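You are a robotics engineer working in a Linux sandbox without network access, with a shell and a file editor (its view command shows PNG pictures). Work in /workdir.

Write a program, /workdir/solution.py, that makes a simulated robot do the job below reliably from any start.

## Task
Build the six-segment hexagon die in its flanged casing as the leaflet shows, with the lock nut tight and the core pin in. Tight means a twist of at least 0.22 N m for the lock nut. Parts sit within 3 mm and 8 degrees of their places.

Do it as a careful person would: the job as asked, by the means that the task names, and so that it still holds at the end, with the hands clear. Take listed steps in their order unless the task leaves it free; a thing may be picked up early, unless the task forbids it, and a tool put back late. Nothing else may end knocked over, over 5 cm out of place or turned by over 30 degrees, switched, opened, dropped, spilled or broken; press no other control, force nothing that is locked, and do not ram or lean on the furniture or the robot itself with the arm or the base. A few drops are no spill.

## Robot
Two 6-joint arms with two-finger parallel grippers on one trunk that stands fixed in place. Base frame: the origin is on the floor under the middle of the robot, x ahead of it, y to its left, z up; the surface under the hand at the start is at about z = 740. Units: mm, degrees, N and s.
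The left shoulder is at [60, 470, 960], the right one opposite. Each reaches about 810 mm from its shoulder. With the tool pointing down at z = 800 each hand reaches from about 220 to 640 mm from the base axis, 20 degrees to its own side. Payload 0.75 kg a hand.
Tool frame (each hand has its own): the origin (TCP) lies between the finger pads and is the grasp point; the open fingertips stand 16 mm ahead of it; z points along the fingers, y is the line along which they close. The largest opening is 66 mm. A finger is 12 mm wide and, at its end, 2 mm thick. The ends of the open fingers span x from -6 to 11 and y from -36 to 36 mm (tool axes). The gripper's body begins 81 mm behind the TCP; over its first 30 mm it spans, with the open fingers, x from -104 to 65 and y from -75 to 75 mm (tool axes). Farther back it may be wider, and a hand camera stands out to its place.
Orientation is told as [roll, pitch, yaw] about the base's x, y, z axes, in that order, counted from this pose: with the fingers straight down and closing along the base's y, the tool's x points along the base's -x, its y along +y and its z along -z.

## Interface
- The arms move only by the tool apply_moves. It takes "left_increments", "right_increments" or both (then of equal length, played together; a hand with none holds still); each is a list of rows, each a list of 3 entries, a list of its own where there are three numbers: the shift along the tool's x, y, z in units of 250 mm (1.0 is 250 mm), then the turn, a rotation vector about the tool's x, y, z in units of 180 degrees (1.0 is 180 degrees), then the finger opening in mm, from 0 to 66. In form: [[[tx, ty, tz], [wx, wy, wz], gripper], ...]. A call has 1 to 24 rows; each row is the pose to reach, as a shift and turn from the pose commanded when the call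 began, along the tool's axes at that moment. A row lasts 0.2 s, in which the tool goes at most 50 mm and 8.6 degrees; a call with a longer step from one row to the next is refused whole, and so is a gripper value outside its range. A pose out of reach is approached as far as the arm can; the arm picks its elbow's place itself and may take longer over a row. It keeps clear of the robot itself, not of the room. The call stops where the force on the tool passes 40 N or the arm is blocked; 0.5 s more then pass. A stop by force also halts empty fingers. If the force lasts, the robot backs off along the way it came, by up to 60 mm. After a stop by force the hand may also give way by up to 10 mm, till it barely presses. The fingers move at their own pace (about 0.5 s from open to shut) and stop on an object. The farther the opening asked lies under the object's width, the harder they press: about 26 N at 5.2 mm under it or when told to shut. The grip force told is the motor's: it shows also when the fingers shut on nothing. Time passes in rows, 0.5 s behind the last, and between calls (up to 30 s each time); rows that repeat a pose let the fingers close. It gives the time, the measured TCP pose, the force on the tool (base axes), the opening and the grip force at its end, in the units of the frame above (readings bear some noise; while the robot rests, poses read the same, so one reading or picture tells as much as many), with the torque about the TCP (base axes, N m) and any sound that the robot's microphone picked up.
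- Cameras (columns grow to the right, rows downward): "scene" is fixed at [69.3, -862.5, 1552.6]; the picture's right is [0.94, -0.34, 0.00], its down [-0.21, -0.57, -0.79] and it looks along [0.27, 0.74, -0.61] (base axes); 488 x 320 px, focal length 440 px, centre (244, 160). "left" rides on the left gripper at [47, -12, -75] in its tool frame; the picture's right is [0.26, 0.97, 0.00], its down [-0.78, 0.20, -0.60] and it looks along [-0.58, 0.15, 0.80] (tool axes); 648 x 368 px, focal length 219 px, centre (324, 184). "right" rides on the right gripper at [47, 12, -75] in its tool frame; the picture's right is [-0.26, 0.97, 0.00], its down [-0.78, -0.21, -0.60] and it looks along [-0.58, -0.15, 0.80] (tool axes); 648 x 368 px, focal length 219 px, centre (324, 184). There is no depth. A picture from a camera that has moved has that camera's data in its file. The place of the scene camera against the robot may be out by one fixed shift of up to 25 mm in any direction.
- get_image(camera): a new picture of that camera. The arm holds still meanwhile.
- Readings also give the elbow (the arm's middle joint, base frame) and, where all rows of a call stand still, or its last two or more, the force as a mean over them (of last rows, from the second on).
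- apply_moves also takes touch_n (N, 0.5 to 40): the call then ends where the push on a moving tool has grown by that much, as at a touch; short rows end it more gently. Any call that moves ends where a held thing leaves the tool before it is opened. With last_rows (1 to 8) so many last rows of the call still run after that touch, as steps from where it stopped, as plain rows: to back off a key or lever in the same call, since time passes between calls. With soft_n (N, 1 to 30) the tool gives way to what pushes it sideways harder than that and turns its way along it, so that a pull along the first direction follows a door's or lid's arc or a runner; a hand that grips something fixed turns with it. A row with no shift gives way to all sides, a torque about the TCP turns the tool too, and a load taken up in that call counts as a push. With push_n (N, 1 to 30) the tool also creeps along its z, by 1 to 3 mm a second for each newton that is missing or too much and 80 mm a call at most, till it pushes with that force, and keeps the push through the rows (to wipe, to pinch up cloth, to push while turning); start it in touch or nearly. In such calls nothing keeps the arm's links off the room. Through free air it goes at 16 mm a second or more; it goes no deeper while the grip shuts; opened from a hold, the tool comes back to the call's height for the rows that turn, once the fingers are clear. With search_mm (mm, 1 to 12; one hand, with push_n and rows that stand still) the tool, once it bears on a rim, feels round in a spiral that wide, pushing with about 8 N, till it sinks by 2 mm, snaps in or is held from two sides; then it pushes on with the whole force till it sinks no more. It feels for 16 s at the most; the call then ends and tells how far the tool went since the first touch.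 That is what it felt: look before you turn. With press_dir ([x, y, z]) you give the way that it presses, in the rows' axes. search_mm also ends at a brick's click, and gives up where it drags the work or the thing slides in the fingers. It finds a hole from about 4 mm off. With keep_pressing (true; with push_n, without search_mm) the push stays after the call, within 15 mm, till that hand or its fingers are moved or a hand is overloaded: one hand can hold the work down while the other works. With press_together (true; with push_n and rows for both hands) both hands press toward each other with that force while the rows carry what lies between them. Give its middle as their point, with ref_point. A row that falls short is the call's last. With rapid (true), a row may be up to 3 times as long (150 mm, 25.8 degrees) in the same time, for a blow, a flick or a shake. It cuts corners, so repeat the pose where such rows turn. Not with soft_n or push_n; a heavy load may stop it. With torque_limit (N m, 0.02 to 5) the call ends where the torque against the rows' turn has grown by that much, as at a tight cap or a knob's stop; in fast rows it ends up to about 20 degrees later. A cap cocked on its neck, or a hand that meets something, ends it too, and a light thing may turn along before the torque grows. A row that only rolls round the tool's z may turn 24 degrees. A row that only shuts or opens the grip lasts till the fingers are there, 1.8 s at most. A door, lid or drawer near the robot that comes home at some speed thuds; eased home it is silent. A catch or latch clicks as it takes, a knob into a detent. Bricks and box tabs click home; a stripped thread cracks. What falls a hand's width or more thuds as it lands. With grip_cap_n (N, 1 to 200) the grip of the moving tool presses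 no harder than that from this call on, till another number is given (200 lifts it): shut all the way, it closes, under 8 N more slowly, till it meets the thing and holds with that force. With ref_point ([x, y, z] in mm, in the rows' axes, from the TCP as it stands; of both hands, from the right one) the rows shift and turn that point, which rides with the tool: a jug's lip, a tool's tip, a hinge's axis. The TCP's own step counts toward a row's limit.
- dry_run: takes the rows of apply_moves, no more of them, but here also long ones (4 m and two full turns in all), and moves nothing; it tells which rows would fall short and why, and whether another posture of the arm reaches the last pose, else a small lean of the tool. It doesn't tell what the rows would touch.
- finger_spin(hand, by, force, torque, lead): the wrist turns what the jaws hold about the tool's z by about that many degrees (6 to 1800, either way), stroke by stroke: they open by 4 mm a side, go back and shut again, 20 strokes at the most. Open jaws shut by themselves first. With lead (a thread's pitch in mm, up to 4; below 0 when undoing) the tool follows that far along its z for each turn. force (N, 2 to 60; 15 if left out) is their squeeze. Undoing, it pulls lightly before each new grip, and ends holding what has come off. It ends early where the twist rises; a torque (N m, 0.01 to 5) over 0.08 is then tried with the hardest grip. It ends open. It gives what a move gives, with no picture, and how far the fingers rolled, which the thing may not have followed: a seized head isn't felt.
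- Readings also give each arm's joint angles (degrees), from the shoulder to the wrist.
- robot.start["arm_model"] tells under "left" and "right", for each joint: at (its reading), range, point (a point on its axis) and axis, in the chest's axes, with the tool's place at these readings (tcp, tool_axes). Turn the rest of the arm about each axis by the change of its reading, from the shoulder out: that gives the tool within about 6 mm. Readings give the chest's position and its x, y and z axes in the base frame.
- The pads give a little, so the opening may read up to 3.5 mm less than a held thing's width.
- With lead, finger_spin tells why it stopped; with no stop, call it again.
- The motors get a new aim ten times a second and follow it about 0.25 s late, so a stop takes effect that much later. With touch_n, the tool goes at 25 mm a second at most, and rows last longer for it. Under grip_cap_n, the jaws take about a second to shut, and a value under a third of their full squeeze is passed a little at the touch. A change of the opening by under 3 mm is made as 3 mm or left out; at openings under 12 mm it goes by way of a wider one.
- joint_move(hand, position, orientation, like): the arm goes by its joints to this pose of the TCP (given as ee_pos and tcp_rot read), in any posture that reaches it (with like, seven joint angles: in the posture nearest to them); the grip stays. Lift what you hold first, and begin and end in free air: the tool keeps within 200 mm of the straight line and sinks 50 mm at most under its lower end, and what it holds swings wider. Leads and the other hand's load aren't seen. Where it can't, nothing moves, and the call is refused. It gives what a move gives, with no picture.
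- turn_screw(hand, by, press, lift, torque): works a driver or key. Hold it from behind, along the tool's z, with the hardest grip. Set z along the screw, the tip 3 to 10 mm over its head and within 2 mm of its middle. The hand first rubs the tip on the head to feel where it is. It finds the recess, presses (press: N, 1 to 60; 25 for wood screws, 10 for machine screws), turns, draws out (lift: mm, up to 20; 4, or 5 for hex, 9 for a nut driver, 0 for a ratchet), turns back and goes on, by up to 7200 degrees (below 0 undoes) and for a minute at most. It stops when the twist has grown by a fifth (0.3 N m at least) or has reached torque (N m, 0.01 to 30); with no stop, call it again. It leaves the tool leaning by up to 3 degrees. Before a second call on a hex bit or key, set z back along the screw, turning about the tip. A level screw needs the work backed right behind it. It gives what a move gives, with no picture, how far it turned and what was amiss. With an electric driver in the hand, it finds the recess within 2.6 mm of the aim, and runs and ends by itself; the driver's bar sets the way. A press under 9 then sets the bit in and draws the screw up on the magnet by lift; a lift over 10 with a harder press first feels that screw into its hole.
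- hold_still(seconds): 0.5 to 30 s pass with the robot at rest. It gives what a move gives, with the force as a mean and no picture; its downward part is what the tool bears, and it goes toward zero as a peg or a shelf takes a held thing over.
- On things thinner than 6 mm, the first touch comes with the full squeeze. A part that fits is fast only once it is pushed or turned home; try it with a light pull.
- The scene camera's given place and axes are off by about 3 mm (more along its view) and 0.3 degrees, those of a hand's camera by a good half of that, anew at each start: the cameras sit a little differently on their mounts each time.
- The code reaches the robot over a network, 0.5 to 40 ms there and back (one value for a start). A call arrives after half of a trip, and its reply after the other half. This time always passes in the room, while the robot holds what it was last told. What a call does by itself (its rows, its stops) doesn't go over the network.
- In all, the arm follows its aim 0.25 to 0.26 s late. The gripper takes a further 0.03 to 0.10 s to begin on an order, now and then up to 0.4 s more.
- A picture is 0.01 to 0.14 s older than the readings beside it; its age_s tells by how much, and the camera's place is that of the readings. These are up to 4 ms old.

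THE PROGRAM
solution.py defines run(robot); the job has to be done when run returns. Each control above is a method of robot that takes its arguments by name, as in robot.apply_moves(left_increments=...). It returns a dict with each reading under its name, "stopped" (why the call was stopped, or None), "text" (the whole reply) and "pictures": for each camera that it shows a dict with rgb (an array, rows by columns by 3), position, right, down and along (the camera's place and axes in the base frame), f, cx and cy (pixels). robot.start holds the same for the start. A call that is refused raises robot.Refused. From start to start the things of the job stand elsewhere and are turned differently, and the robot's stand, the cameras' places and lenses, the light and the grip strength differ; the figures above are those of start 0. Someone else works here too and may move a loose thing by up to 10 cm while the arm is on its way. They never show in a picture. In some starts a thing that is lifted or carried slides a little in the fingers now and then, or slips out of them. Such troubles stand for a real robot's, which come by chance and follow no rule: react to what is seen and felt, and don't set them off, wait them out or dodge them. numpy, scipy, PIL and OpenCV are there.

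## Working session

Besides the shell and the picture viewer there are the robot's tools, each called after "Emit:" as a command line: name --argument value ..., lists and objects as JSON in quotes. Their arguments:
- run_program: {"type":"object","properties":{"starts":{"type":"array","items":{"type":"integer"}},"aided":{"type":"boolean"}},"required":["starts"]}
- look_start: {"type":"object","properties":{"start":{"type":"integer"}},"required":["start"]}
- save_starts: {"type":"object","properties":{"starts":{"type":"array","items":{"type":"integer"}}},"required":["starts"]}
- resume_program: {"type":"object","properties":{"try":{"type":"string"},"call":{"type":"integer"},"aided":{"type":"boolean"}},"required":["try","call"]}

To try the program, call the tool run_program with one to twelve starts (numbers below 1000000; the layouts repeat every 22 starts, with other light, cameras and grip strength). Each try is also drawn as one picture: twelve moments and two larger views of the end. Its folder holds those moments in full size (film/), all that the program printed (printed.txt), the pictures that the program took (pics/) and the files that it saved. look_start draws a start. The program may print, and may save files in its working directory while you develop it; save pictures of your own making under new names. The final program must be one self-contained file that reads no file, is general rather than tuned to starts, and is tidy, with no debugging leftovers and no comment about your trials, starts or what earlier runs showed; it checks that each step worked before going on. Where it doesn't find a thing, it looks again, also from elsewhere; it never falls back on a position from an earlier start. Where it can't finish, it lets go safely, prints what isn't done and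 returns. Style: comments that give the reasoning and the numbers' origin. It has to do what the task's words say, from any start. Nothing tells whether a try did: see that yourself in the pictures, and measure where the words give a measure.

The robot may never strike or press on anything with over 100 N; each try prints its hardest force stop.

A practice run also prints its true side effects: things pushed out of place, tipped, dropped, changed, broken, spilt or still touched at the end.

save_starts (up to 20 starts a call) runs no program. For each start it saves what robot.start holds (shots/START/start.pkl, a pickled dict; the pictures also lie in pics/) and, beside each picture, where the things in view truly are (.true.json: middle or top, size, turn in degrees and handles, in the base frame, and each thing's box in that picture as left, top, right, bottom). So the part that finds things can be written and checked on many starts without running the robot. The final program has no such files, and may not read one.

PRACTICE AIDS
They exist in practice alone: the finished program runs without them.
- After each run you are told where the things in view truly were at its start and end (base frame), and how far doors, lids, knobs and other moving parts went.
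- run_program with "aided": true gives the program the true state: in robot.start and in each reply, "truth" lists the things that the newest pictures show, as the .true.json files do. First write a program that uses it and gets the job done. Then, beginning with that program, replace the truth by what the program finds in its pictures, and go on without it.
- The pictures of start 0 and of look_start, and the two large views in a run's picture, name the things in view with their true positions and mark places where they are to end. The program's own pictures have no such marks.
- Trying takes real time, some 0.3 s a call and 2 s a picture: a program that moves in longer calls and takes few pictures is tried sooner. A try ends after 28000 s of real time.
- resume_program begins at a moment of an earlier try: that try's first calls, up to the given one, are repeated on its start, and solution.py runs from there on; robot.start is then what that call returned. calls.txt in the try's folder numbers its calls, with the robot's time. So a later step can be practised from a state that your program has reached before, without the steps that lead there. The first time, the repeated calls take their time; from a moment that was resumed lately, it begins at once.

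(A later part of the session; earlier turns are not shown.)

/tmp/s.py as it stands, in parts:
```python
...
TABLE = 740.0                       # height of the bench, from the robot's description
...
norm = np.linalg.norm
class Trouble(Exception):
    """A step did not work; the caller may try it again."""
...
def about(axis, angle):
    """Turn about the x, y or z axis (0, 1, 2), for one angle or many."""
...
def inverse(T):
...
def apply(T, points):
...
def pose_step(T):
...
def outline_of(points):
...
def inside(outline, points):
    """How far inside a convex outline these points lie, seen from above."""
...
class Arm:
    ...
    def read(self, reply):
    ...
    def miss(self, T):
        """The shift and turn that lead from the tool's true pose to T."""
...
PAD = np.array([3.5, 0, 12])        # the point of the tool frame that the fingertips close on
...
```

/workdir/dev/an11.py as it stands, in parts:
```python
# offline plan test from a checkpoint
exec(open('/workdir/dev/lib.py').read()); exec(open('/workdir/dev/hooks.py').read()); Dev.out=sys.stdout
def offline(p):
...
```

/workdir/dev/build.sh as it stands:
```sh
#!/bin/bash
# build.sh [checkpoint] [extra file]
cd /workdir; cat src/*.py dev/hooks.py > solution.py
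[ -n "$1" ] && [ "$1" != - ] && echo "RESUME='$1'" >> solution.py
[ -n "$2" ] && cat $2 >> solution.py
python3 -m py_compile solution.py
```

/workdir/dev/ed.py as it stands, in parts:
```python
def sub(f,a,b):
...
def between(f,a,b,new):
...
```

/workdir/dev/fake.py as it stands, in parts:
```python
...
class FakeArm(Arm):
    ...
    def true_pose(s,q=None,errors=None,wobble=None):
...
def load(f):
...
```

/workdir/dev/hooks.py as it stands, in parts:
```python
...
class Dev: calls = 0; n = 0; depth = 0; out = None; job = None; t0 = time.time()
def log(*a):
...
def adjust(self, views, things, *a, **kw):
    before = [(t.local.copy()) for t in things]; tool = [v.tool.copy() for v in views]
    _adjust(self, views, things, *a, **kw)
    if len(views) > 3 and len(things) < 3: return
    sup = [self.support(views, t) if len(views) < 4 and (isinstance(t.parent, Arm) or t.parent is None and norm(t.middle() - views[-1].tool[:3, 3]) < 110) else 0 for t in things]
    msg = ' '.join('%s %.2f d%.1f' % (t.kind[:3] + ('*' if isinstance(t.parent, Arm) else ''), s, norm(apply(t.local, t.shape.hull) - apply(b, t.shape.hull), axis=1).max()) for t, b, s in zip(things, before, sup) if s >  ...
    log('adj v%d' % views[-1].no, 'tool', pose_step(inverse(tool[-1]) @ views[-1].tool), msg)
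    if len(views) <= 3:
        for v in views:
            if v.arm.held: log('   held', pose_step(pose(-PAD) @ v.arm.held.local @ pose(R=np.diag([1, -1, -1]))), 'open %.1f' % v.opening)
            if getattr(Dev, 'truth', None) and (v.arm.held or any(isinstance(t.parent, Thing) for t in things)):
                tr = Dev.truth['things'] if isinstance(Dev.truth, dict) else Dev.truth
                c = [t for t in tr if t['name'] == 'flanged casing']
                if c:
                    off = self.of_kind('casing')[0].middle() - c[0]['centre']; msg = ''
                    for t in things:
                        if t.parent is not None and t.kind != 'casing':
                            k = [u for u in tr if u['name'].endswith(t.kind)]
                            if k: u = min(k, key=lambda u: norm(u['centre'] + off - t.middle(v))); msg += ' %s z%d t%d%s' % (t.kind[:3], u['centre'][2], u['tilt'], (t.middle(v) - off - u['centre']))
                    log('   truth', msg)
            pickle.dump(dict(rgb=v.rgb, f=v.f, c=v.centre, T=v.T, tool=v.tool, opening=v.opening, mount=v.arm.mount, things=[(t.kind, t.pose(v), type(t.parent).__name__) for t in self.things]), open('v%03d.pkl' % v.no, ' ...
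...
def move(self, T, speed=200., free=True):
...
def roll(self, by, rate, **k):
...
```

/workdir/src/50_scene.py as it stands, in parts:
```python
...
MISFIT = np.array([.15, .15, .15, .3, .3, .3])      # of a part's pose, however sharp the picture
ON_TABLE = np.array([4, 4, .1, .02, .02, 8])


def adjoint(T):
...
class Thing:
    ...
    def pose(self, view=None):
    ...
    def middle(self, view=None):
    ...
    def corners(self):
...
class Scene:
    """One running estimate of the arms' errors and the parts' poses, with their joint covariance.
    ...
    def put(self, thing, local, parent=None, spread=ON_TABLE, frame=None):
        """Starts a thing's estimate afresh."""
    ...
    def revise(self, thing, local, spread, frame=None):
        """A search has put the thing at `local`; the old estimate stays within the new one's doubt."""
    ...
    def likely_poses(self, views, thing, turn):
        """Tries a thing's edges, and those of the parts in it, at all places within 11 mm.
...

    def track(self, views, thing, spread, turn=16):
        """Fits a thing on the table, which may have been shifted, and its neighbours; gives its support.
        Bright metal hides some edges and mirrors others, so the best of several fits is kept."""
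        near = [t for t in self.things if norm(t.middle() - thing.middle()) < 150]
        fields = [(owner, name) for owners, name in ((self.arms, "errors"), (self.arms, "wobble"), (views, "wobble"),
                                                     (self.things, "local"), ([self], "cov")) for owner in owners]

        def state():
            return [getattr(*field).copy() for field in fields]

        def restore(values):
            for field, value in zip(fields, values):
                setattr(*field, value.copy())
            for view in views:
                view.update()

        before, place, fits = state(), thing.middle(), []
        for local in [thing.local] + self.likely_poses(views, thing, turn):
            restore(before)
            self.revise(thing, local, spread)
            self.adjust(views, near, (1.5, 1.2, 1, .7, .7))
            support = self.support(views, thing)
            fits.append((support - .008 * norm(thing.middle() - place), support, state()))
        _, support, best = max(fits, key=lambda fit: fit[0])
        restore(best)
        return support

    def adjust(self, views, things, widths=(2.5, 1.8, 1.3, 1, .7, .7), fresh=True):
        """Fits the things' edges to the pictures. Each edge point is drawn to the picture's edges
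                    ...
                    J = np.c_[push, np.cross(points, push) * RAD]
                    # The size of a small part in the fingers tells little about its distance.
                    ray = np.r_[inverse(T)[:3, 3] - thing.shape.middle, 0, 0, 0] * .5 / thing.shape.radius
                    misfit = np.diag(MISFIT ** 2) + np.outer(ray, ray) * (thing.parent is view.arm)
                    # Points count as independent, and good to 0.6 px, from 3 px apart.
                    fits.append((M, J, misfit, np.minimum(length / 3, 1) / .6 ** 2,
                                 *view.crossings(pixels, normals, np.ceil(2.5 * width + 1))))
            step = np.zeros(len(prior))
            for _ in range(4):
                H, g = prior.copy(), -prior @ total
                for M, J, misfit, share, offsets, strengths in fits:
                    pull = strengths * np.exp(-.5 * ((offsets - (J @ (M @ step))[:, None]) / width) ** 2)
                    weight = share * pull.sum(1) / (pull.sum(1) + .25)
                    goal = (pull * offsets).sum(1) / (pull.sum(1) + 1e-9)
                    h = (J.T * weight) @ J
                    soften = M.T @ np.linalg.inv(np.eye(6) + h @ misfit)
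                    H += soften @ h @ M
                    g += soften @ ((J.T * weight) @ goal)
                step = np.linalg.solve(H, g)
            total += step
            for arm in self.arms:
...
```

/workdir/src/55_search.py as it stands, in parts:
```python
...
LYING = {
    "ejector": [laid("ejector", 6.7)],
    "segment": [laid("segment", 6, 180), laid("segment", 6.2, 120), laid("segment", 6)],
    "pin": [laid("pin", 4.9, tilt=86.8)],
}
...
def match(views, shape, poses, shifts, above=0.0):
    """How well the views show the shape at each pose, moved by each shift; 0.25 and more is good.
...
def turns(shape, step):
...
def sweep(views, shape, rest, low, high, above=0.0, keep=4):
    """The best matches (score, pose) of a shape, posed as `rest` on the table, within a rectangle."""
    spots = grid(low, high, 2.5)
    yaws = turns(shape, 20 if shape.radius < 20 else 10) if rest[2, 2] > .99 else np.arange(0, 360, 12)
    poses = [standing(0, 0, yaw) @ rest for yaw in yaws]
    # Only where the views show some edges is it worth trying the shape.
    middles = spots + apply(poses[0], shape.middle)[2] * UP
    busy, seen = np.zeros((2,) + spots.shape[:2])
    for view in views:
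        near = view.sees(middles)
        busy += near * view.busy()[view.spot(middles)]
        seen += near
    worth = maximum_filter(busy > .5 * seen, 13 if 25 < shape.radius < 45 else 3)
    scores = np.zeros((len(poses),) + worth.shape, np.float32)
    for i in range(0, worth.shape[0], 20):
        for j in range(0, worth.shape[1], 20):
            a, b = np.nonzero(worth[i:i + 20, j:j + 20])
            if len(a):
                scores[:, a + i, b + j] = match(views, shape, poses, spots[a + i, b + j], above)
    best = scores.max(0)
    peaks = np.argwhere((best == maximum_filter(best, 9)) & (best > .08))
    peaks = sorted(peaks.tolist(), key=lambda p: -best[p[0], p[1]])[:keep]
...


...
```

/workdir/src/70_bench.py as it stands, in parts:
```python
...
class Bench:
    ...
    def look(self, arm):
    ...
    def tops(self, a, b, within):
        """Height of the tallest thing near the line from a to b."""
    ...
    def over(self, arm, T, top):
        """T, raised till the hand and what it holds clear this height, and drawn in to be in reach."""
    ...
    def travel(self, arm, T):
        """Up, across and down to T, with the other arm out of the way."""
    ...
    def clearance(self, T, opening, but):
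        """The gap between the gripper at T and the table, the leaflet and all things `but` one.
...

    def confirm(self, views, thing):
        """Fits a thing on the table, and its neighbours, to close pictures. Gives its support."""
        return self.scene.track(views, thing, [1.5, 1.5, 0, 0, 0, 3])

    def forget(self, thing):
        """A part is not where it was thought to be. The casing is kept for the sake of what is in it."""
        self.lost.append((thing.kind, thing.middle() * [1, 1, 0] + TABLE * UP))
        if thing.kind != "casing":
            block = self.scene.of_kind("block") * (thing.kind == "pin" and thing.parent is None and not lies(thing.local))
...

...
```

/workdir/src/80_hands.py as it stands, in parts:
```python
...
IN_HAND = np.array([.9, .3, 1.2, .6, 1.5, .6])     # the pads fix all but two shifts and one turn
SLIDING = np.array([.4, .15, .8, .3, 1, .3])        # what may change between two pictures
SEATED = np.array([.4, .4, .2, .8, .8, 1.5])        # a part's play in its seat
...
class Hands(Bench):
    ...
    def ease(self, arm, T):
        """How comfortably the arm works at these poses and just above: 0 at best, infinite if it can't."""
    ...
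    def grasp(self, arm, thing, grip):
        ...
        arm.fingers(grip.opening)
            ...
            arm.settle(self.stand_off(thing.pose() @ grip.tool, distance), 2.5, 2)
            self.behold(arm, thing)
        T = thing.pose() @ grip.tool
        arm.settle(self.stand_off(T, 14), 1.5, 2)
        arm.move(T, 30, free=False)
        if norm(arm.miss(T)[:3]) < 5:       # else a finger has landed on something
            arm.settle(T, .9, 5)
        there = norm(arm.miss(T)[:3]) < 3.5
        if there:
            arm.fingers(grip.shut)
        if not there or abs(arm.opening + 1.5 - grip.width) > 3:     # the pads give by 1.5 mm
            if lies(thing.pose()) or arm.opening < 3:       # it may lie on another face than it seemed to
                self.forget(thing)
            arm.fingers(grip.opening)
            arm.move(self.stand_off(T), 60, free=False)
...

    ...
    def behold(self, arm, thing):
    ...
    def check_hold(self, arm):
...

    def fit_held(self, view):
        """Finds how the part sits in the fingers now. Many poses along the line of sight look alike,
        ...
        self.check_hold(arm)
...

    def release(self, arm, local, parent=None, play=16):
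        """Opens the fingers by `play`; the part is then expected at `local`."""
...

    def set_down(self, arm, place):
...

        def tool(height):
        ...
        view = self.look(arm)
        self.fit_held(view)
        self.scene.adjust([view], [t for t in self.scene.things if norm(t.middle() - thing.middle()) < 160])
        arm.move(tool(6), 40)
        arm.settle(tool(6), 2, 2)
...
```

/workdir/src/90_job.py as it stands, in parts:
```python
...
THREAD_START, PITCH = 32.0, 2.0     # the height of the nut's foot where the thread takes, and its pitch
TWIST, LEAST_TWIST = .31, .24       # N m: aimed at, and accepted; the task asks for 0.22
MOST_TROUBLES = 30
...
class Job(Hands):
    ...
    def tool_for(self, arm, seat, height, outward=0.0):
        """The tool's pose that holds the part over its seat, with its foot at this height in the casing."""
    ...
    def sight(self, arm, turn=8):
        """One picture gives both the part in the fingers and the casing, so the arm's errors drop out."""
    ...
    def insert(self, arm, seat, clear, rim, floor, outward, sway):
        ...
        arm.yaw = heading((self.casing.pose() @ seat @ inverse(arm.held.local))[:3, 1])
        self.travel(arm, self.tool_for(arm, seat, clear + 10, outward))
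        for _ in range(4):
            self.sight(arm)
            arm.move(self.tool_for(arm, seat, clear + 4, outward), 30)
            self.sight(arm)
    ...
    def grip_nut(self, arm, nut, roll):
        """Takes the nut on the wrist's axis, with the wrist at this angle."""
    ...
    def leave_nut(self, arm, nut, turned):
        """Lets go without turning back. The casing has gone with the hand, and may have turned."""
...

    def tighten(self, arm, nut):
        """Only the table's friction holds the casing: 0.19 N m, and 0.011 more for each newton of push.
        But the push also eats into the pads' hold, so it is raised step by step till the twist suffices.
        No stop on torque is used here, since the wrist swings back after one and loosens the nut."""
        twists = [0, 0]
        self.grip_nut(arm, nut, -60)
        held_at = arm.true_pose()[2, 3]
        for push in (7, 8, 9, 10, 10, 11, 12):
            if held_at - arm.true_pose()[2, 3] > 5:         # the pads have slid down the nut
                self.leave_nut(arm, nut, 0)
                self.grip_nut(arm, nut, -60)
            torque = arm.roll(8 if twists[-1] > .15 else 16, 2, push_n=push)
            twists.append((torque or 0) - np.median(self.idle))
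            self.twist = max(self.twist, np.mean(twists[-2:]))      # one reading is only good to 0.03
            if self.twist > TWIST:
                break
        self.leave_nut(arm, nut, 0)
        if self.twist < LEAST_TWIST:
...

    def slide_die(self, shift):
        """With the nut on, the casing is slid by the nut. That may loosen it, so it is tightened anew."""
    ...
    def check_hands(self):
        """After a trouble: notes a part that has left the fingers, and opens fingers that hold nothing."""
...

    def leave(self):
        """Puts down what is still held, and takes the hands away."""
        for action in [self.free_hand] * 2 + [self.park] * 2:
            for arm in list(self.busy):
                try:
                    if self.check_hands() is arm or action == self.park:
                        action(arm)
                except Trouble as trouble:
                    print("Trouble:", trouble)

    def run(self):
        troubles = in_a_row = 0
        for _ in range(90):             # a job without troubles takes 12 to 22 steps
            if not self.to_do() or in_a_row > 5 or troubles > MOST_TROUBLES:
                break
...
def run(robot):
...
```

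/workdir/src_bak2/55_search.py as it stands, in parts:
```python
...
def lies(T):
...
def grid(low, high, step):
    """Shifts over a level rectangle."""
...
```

View /workdir/v/a.png

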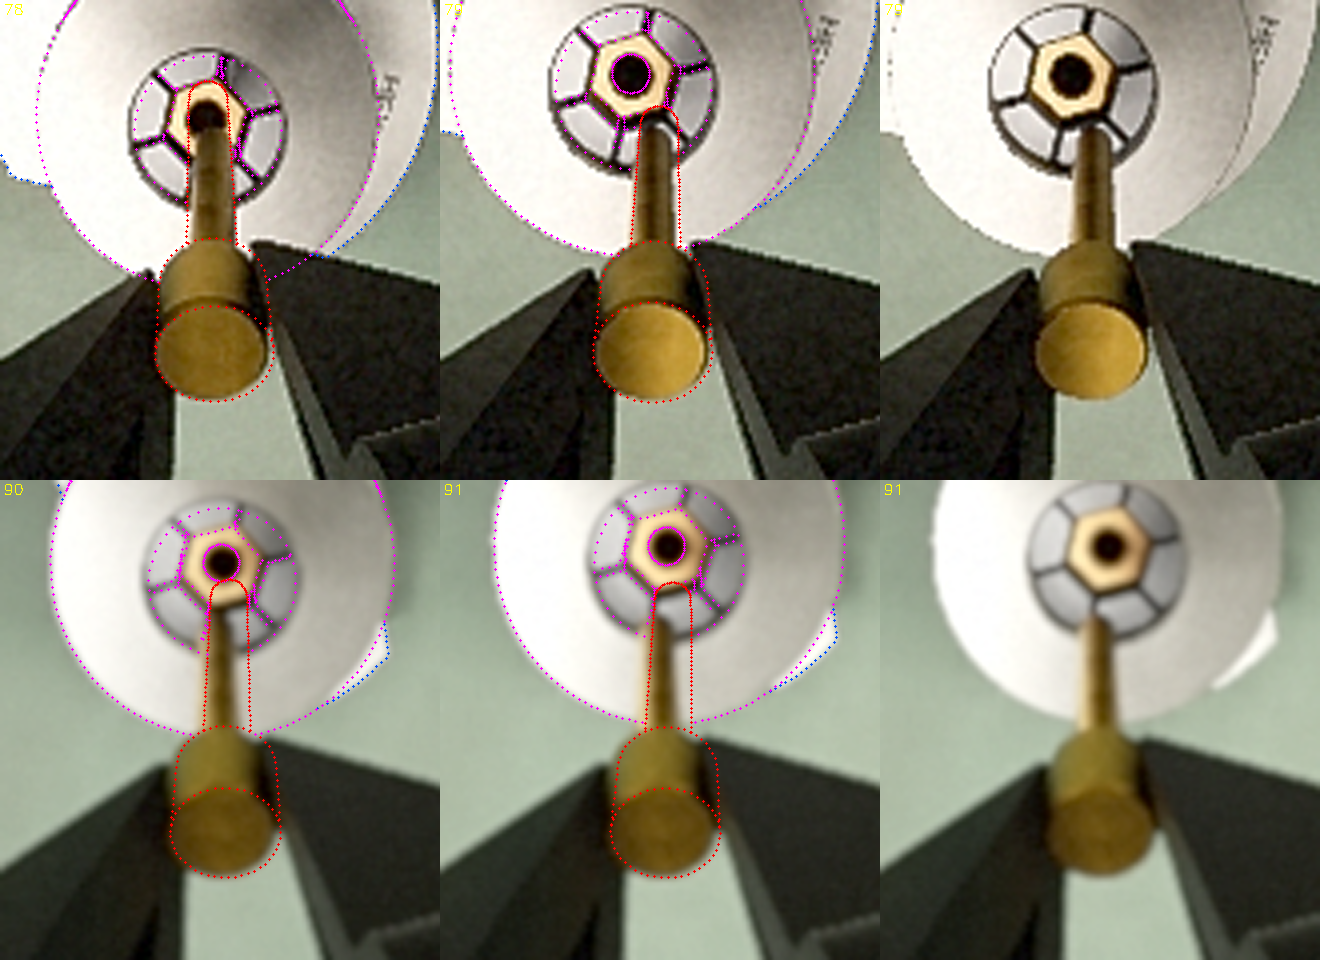

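```bash
cd /workdir && python3 - <<'E'
exec(open('dev/ed.py').read())
f='src/50_scene.py'
sub(f,'''    def track(self, views, thing, spread, turn=16):
        """Fits a thing on the table, which may have been shifted, and its neighbours; gives its support.
        Bright metal hides some edges and mirrors others, so the best of several fits is kept."""
        near = [t for t in self.things if norm(t.middle() - thing.middle()) < 150]
''','''    def track(self, views, thing, spread, turn=16, others=()):
        """Fits a thing on the table, which may have been shifted, and its neighbours; gives its support.
        Bright metal hides some edges and mirrors others, so the best of several fits is kept.
        Quite `others` poses have to fit clearly better."""
        near = [t for t in self.things if norm(t.middle() - thing.middle()) < 150 and not isinstance(t.parent, Arm)]
''')
between(f,"        for local in [thing.local] + self.likely","        _, support, best",'''        likely = [thing.local] + self.likely_poses(views, thing, turn)
        for k, local in enumerate(likely + list(others)):
            restore(before)
            self.revise(thing, local, spread) if k < len(likely) else self.put(thing, local)
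            self.adjust(views, near, CLOSE)
            support = self.support(views, thing)
            fits.append((support - .008 * norm(thing.middle() - place) - .08 * (k >= len(likely)), support, state()))
''')
sub(f,"ON_TABLE = np.array([4, 4, .1, .02, .02, 8])\n","ON_TABLE = np.array([4, 4, .1, .02, .02, 8])\nCLOSE = (1.5, 1.2, 1, .7, .7)       # pixels within which edges draw a fit that starts from a fine search\n")
f='src/55_search.py'
sub(f,'''    spots = grid(low, high, 2.5)
    yaws = turns(shape, 20 if shape.radius < 20 else 10) if rest[2, 2] > .99 else np.arange(0, 360, 12)
''','''    middle = np.r_[(low + high) / 2, TABLE + 14]
    fine = .4 + .6 * all(norm(view.T[:3, 3] - middle) > 150 for view in views)      # close pictures need finer steps
    spots = grid(low, high, 2.5 * fine)
    yaws = turns(shape, (20 if shape.radius < 20 else 10) * fine) if rest[2, 2] > .99 else np.arange(0, 360, 12 * fine)
''')
between('src/70_bench.py',"    def confirm(","    def forget",'''    def confirm(self, views, thing):
        """Fits a thing on the table to close pictures, and gives its support. A segment looks much the same
        when it is turned by 120 degrees or lies on another face, so those poses are tried too."""
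        place, rests = thing.middle()[:2], ([np.eye(4)] + LYING["segment"]) * (thing.kind == "segment")
        others = [T for rest in rests for _, T in sweep(views, thing.shape, rest, place - 9, place + 9, keep=1)]
        return self.scene.track(views, thing, [1.5, 1.5, 0, 0, 0, 3], others=others)

''')
f='src/80_hands.py'
sub(f,"SLIDING = np.array([.4, .15, .8, .3, 1, .3]) ","SLIDING = np.array([.4, .05, .8, .1, 1, .1]) ")
sub(f,'''            self.behold(arm, thing)
        T = thing.pose() @ grip.tool
''','''            self.behold(arm, thing)
            if norm(arm.miss(thing.pose() @ grip.tool)[3:]) > 25:
                raise Trouble("the %s is turned otherwise than it seemed" % thing.kind)
        T = thing.pose() @ grip.tool
''')
sub(f,'''            if lies(thing.pose()) or arm.opening < 3:       # it may lie on another face than it seemed to
                self.forget(thing)
''','''            if there:
                self.forget(thing)
''')
between(f,"    def fit_held(","    def release(",'''    def fit_held(self, view, margin=0.0):
        """Finds how the part sits in the fingers now. Many poses along the line of sight look alike,
        so the likeliest counts: no change, or else a slide the way its weight pulls.
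        Where other edges lie behind the part, a change has to show by some `margin`."""
        arm, thing = view.arm, view.arm.held
        self.check_hold(arm)
        down = -view.tool[2, :3] * [1, 0, 1]
        down /= norm(down)
        along, across = grid((-4.9, -4.2), (12, 4.2), .7).reshape(-1, 3).T[:2]
        slides = np.outer(along, down) + np.outer(across, np.cross(down, [0, 1, 0]))
        angles = np.arange(-20, 21, 2.0)
        turned = [pose(PAD, about(1, a)) @ pose(-PAD) @ thing.local for a in angles]
        scores = match([view], thing.shape, [view.tool @ T for T in turned], slides @ view.tool[:3, :3].T, -np.inf)
        scores -= np.maximum(.008 * along, -.015 * along) + .02 * np.abs(across) + .006 * np.abs(angles[:, None])
        k, i = np.unravel_index(scores.argmax(), scores.shape)
        if scores[k, i] >= scores[angles == 0, norm(slides, axis=1) < .8].max() + margin:
            self.scene.revise(thing, pose(slides[i]) @ turned[k], SLIDING, pose(PAD))
            self.scene.adjust([view], [thing], CLOSE)

    def examine(self, arm, goal):
        """On the way to a goal, looks at the held part where there is bare mat behind it."""
        now, hull = arm.true_pose()[:3, 3], apply(arm.held.local, arm.held.shape.hull[::5])
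        goal = self.over(arm, goal, TABLE + 40)
        tools = np.array([pose(shift) @ goal for shift in grid((-150, -150), (150, 150), 25).reshape(-1, 3)])
        eye, points = apply(goal, arm.mount[:3, 3]), apply(goal, hull)
        behind = np.concatenate([eye + (points - eye) * (TABLE + z - eye[2]) / (points[:, 2:] - eye[2]) for z in (0, 30)])
        behind = behind + (tools - goal)[:, None, :3, 3]
        gap = inside(self.mat, behind)
        for thing in self.scene.things:
            if thing.parent is None:
                gap = np.minimum(gap, -inside(outline_of(thing.corners()), behind))
        way = norm(tools[:, :3, 3] - now, axis=1) + 1.5 * norm(tools[:, :3, 3] - goal[:3, 3], axis=1)
        costs = self.ease(arm, tools) + way / 100 + np.maximum(15 - gap.min(1), 0) / 4
        for T in tools[np.argsort(costs)][:np.isfinite(costs).sum()]:
            T = self.over(arm, T, self.tops(T[:3, 3], T[:3, 3], 75))
            if self.clearance(T, arm.grip, arm.held) > 12:
                self.travel(arm, T)
                break
        self.fit_held(self.look(arm))

''')
sub(f,'''        self.scene.adjust([view], [t for t in self.scene.things if norm(t.middle() - thing.middle()) < 160])
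''','''        self.scene.adjust([view], [t for t in self.scene.things if t is not thing and norm(t.middle() - thing.middle()) < 160])
''')
f='src/90_job.py'
sub(f,"            self.fit_held(view)\n        for thing","            self.fit_held(view, .06)\n        for thing")
sub(f,'''        self.travel(arm, self.tool_for(arm, seat, clear + 10, outward))
        for _ in range(4):
            self.sight(arm)
''','''        for _ in range(4):
            self.examine(arm, self.tool_for(arm, seat, clear + 10, outward))
            self.travel(arm, self.tool_for(arm, seat, clear + 10, outward))
            self.sight(arm)
''')
between(f,"    def tighten(","    def slide_die",'''    def tighten(self, arm, nut):
        """Only the table's friction holds the casing: 0.19 N m, and 0.011 more for each newton of push.
        But the push also eats into the pads' hold; 0.3 of the grip's force leaves enough for the twist.
        No stop on torque is used here, since the wrist swings back after one and loosens the nut."""
        twists = []
        for _ in range(3):
            self.grip_nut(arm, nut, -60)
            push = float(np.clip(.3 * arm.reply[arm.name + "_grasp_force"], 6, 10))
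            twists += [(arm.roll(by, 2, push_n=push) or 0) - np.median(self.idle) for by in (18, 8)]
            self.twist = np.mean(sorted(twists)[-2:])       # one reading is only good to 0.03
            self.leave_nut(arm, nut, 0)
            if self.twist > TWIST:
                break
        if self.twist < LEAST_TWIST:
            raise Trouble("the nut is not tight")

''')
sub(f,"TWIST, LEAST_TWIST = .31, .24 ","TWIST, LEAST_TWIST = .29, .24 ")
between(f,"    def leave(self):","    def run(self)",'''    def leave(self):
        """Puts down what is still held, and lifts the hands clear."""
        def rise(arm):
            arm.move(self.over(arm, arm.true_pose(), TABLE + 180))

        for action in [self.free_hand] * 2 + [rise] * 2:
            for arm in list(self.busy):
                try:
                    if self.check_hands() is arm or action is rise:
                        action(arm)
                except Trouble as trouble:
                    print("Trouble:", trouble)

''')
# dev log: only the kept fit of a track
f='dev/hooks.py'
sub(f,"    if len(views) > 3 and len(things) < 3: return\n","    if not Dev.quiet: report(self, views, things, before, tool)\nDev.quiet = False\n_track = Scene.track\ndef track(self, views, thing, *a, **kw):\n    things = [t for t in self.things if norm(t.middle() - thing.middle()) < 150]; before = [(t.local.copy()) for t in things]; tool = [v.tool.copy() for v in views]\n    Dev.quiet = True; r = _track(self, views, thing, *a, **kw); Dev.quiet = False\n    report(self, views, things, before, tool); return r\nScene.track = track\ndef report(self, views, things, before, tool):\n    if len(views) > 3 and len(things) < 3: return\n")
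sub(f,"                if c:\n","                if c and len(things) > 1:\n")
sub(f,"if t.parent is not None and t.kind != 'casing':","if isinstance(t.parent, Arm) or t.parent is not None and not v.arm.held and t is self.things[-1]:")
E
cat > dev/an18.py <<'E'
exec(open('/workdir/dev/fake.py').read())
for f in sys.argv[1:]:
    job,arm,v,cas=load('/workdir/runs/%s.pkl'%f); t=min([t for t in job.scene.things if t.parent is None],key=lambda t:norm(t.middle()-v.tool[:3,3])); a=t.local; t0=time.time()
    s0=job.scene.support([v],t); s=job.confirm([v],t); print(f,t.kind,'%.2f -> %.2f'%(s0,s),pose_step(inverse(a)@t.local),'%.1fs'%(time.time()-t0))
E
export OMP_NUM_THREADS=1; python3 dev/an18.py 021_start6/v{108,109,112,113,099,100,070,075,080,090,095} 021_start0/v{024,081,082,114}; python3 dev/an12.py 6 | cut -c1-200
```

```text
021_start6/v108 segment 0.39 -> 0.69 [  -0.70   -0.10    0.03   -0.00   -0.00 -119.47] 0.5s
021_start6/v109 segment 0.36 -> 0.59 [  -0.51   -0.71    0.05   -0.00   -0.00 -116.51] 0.5s
021_start6/v112 segment 0.29 -> 0.74 [  -0.17   -2.68    0.01   -0.00   -0.00 -118.96] 0.5s
021_start6/v113 segment 0.43 -> 0.67 [  -0.71   -1.61    0.04    0.00   -0.00 -117.12] 0.4s
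021_start6/v099 segment 0.32 -> 0.44 [ 0.38 -0.69 -0.02  0.00  0.00  0.45] 0.5s
021_start6/v100 segment 0.24 -> 0.46 [ 1.32 -0.38 -0.01  0.00  0.00  5.20] 0.5s
021_start6/v070 segment 0.75 -> 0.78 [ 0.00 -0.36 -0.81  0.08 -0.00 -0.00] 0.3s
021_start6/v075 segment 0.85 -> 0.85 [ 0.33  0.17  0.12 -0.26  0.45  0.00] 0.4s
021_start6/v080 segment 0.80 -> 0.80 [ 0.00  0.02 -0.04 -0.01  0.00  0.00] 0.3s
021_start6/v090 segment 0.82 -> 0.82 [-0.18  0.11  0.06  0.02  0.04  0.00] 0.6s
021_start6/v095 segment 0.80 -> 0.80 [ 0.08 -0.00  0.32 -0.01  0.00 -0.00] 0.4s
021_start0/v024 ejector 0.50 -> 0.51 [ 0.05 -0.09  0.01  0.00  0.00  0.20] 0.2s
021_start0/v081 segment 0.57 -> 0.55 [ 0.01 -0.07 -0.00  0.00  0.00  0.17] 0.5s
021_start0/v082 segment 0.65 -> 0.68 [ 0.04 -0.29 -0.00  0.00 -0.00 -0.34] 0.3s
021_start0/v114 segment 0.79 -> 0.79 [-0.10 -0.02  0.02  0.00 -0.00 -0.08] 0.4s
6 15 1s l:SLIDEcas25>(460,110) r:eje0>(285,23 L180) r:eje30>(300,52) l:eje0 l:seg0 l:seg0 l:seg10 l:seg10 l:SLIDEcas0>(320,0) r:seg0 l:seg45>(468,112) l:seg0 r:rin0 r:nut0 r:pin5
```

```bash
cd /workdir && dev/build.sh - && cat > dev/sum.sh <<'E'
#!/bin/bash
# sum.sh RUN [from] [to]: outline of a log
f=$(ls -d /workdir/runs/$1*|head -1)/log.txt
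awk -v a=${2:-0} -v b=${3:-99999} '($1+0>=a && $1+0<=b) || $1!~/^[0-9]+$/' $f | grep -E "TROUBLE|SLIP|Error|File|> (pick|slide|seek|free_h|fell|drag|inspect|forget|set_down|tighten|screw|rescue)" | sed -e 's/  */ /g' -e 's/\[ /[/g' -e 's/^ \([0-9]*\) [0-9]*s/\1/' -e 's/\.[0-9]\([] ]\)/\1/g' -e 's/grip(lean/(/' | cut -c1-${W:-100} | uniq
E
chmod +x dev/sum.sh
```

```text
(no output)
```

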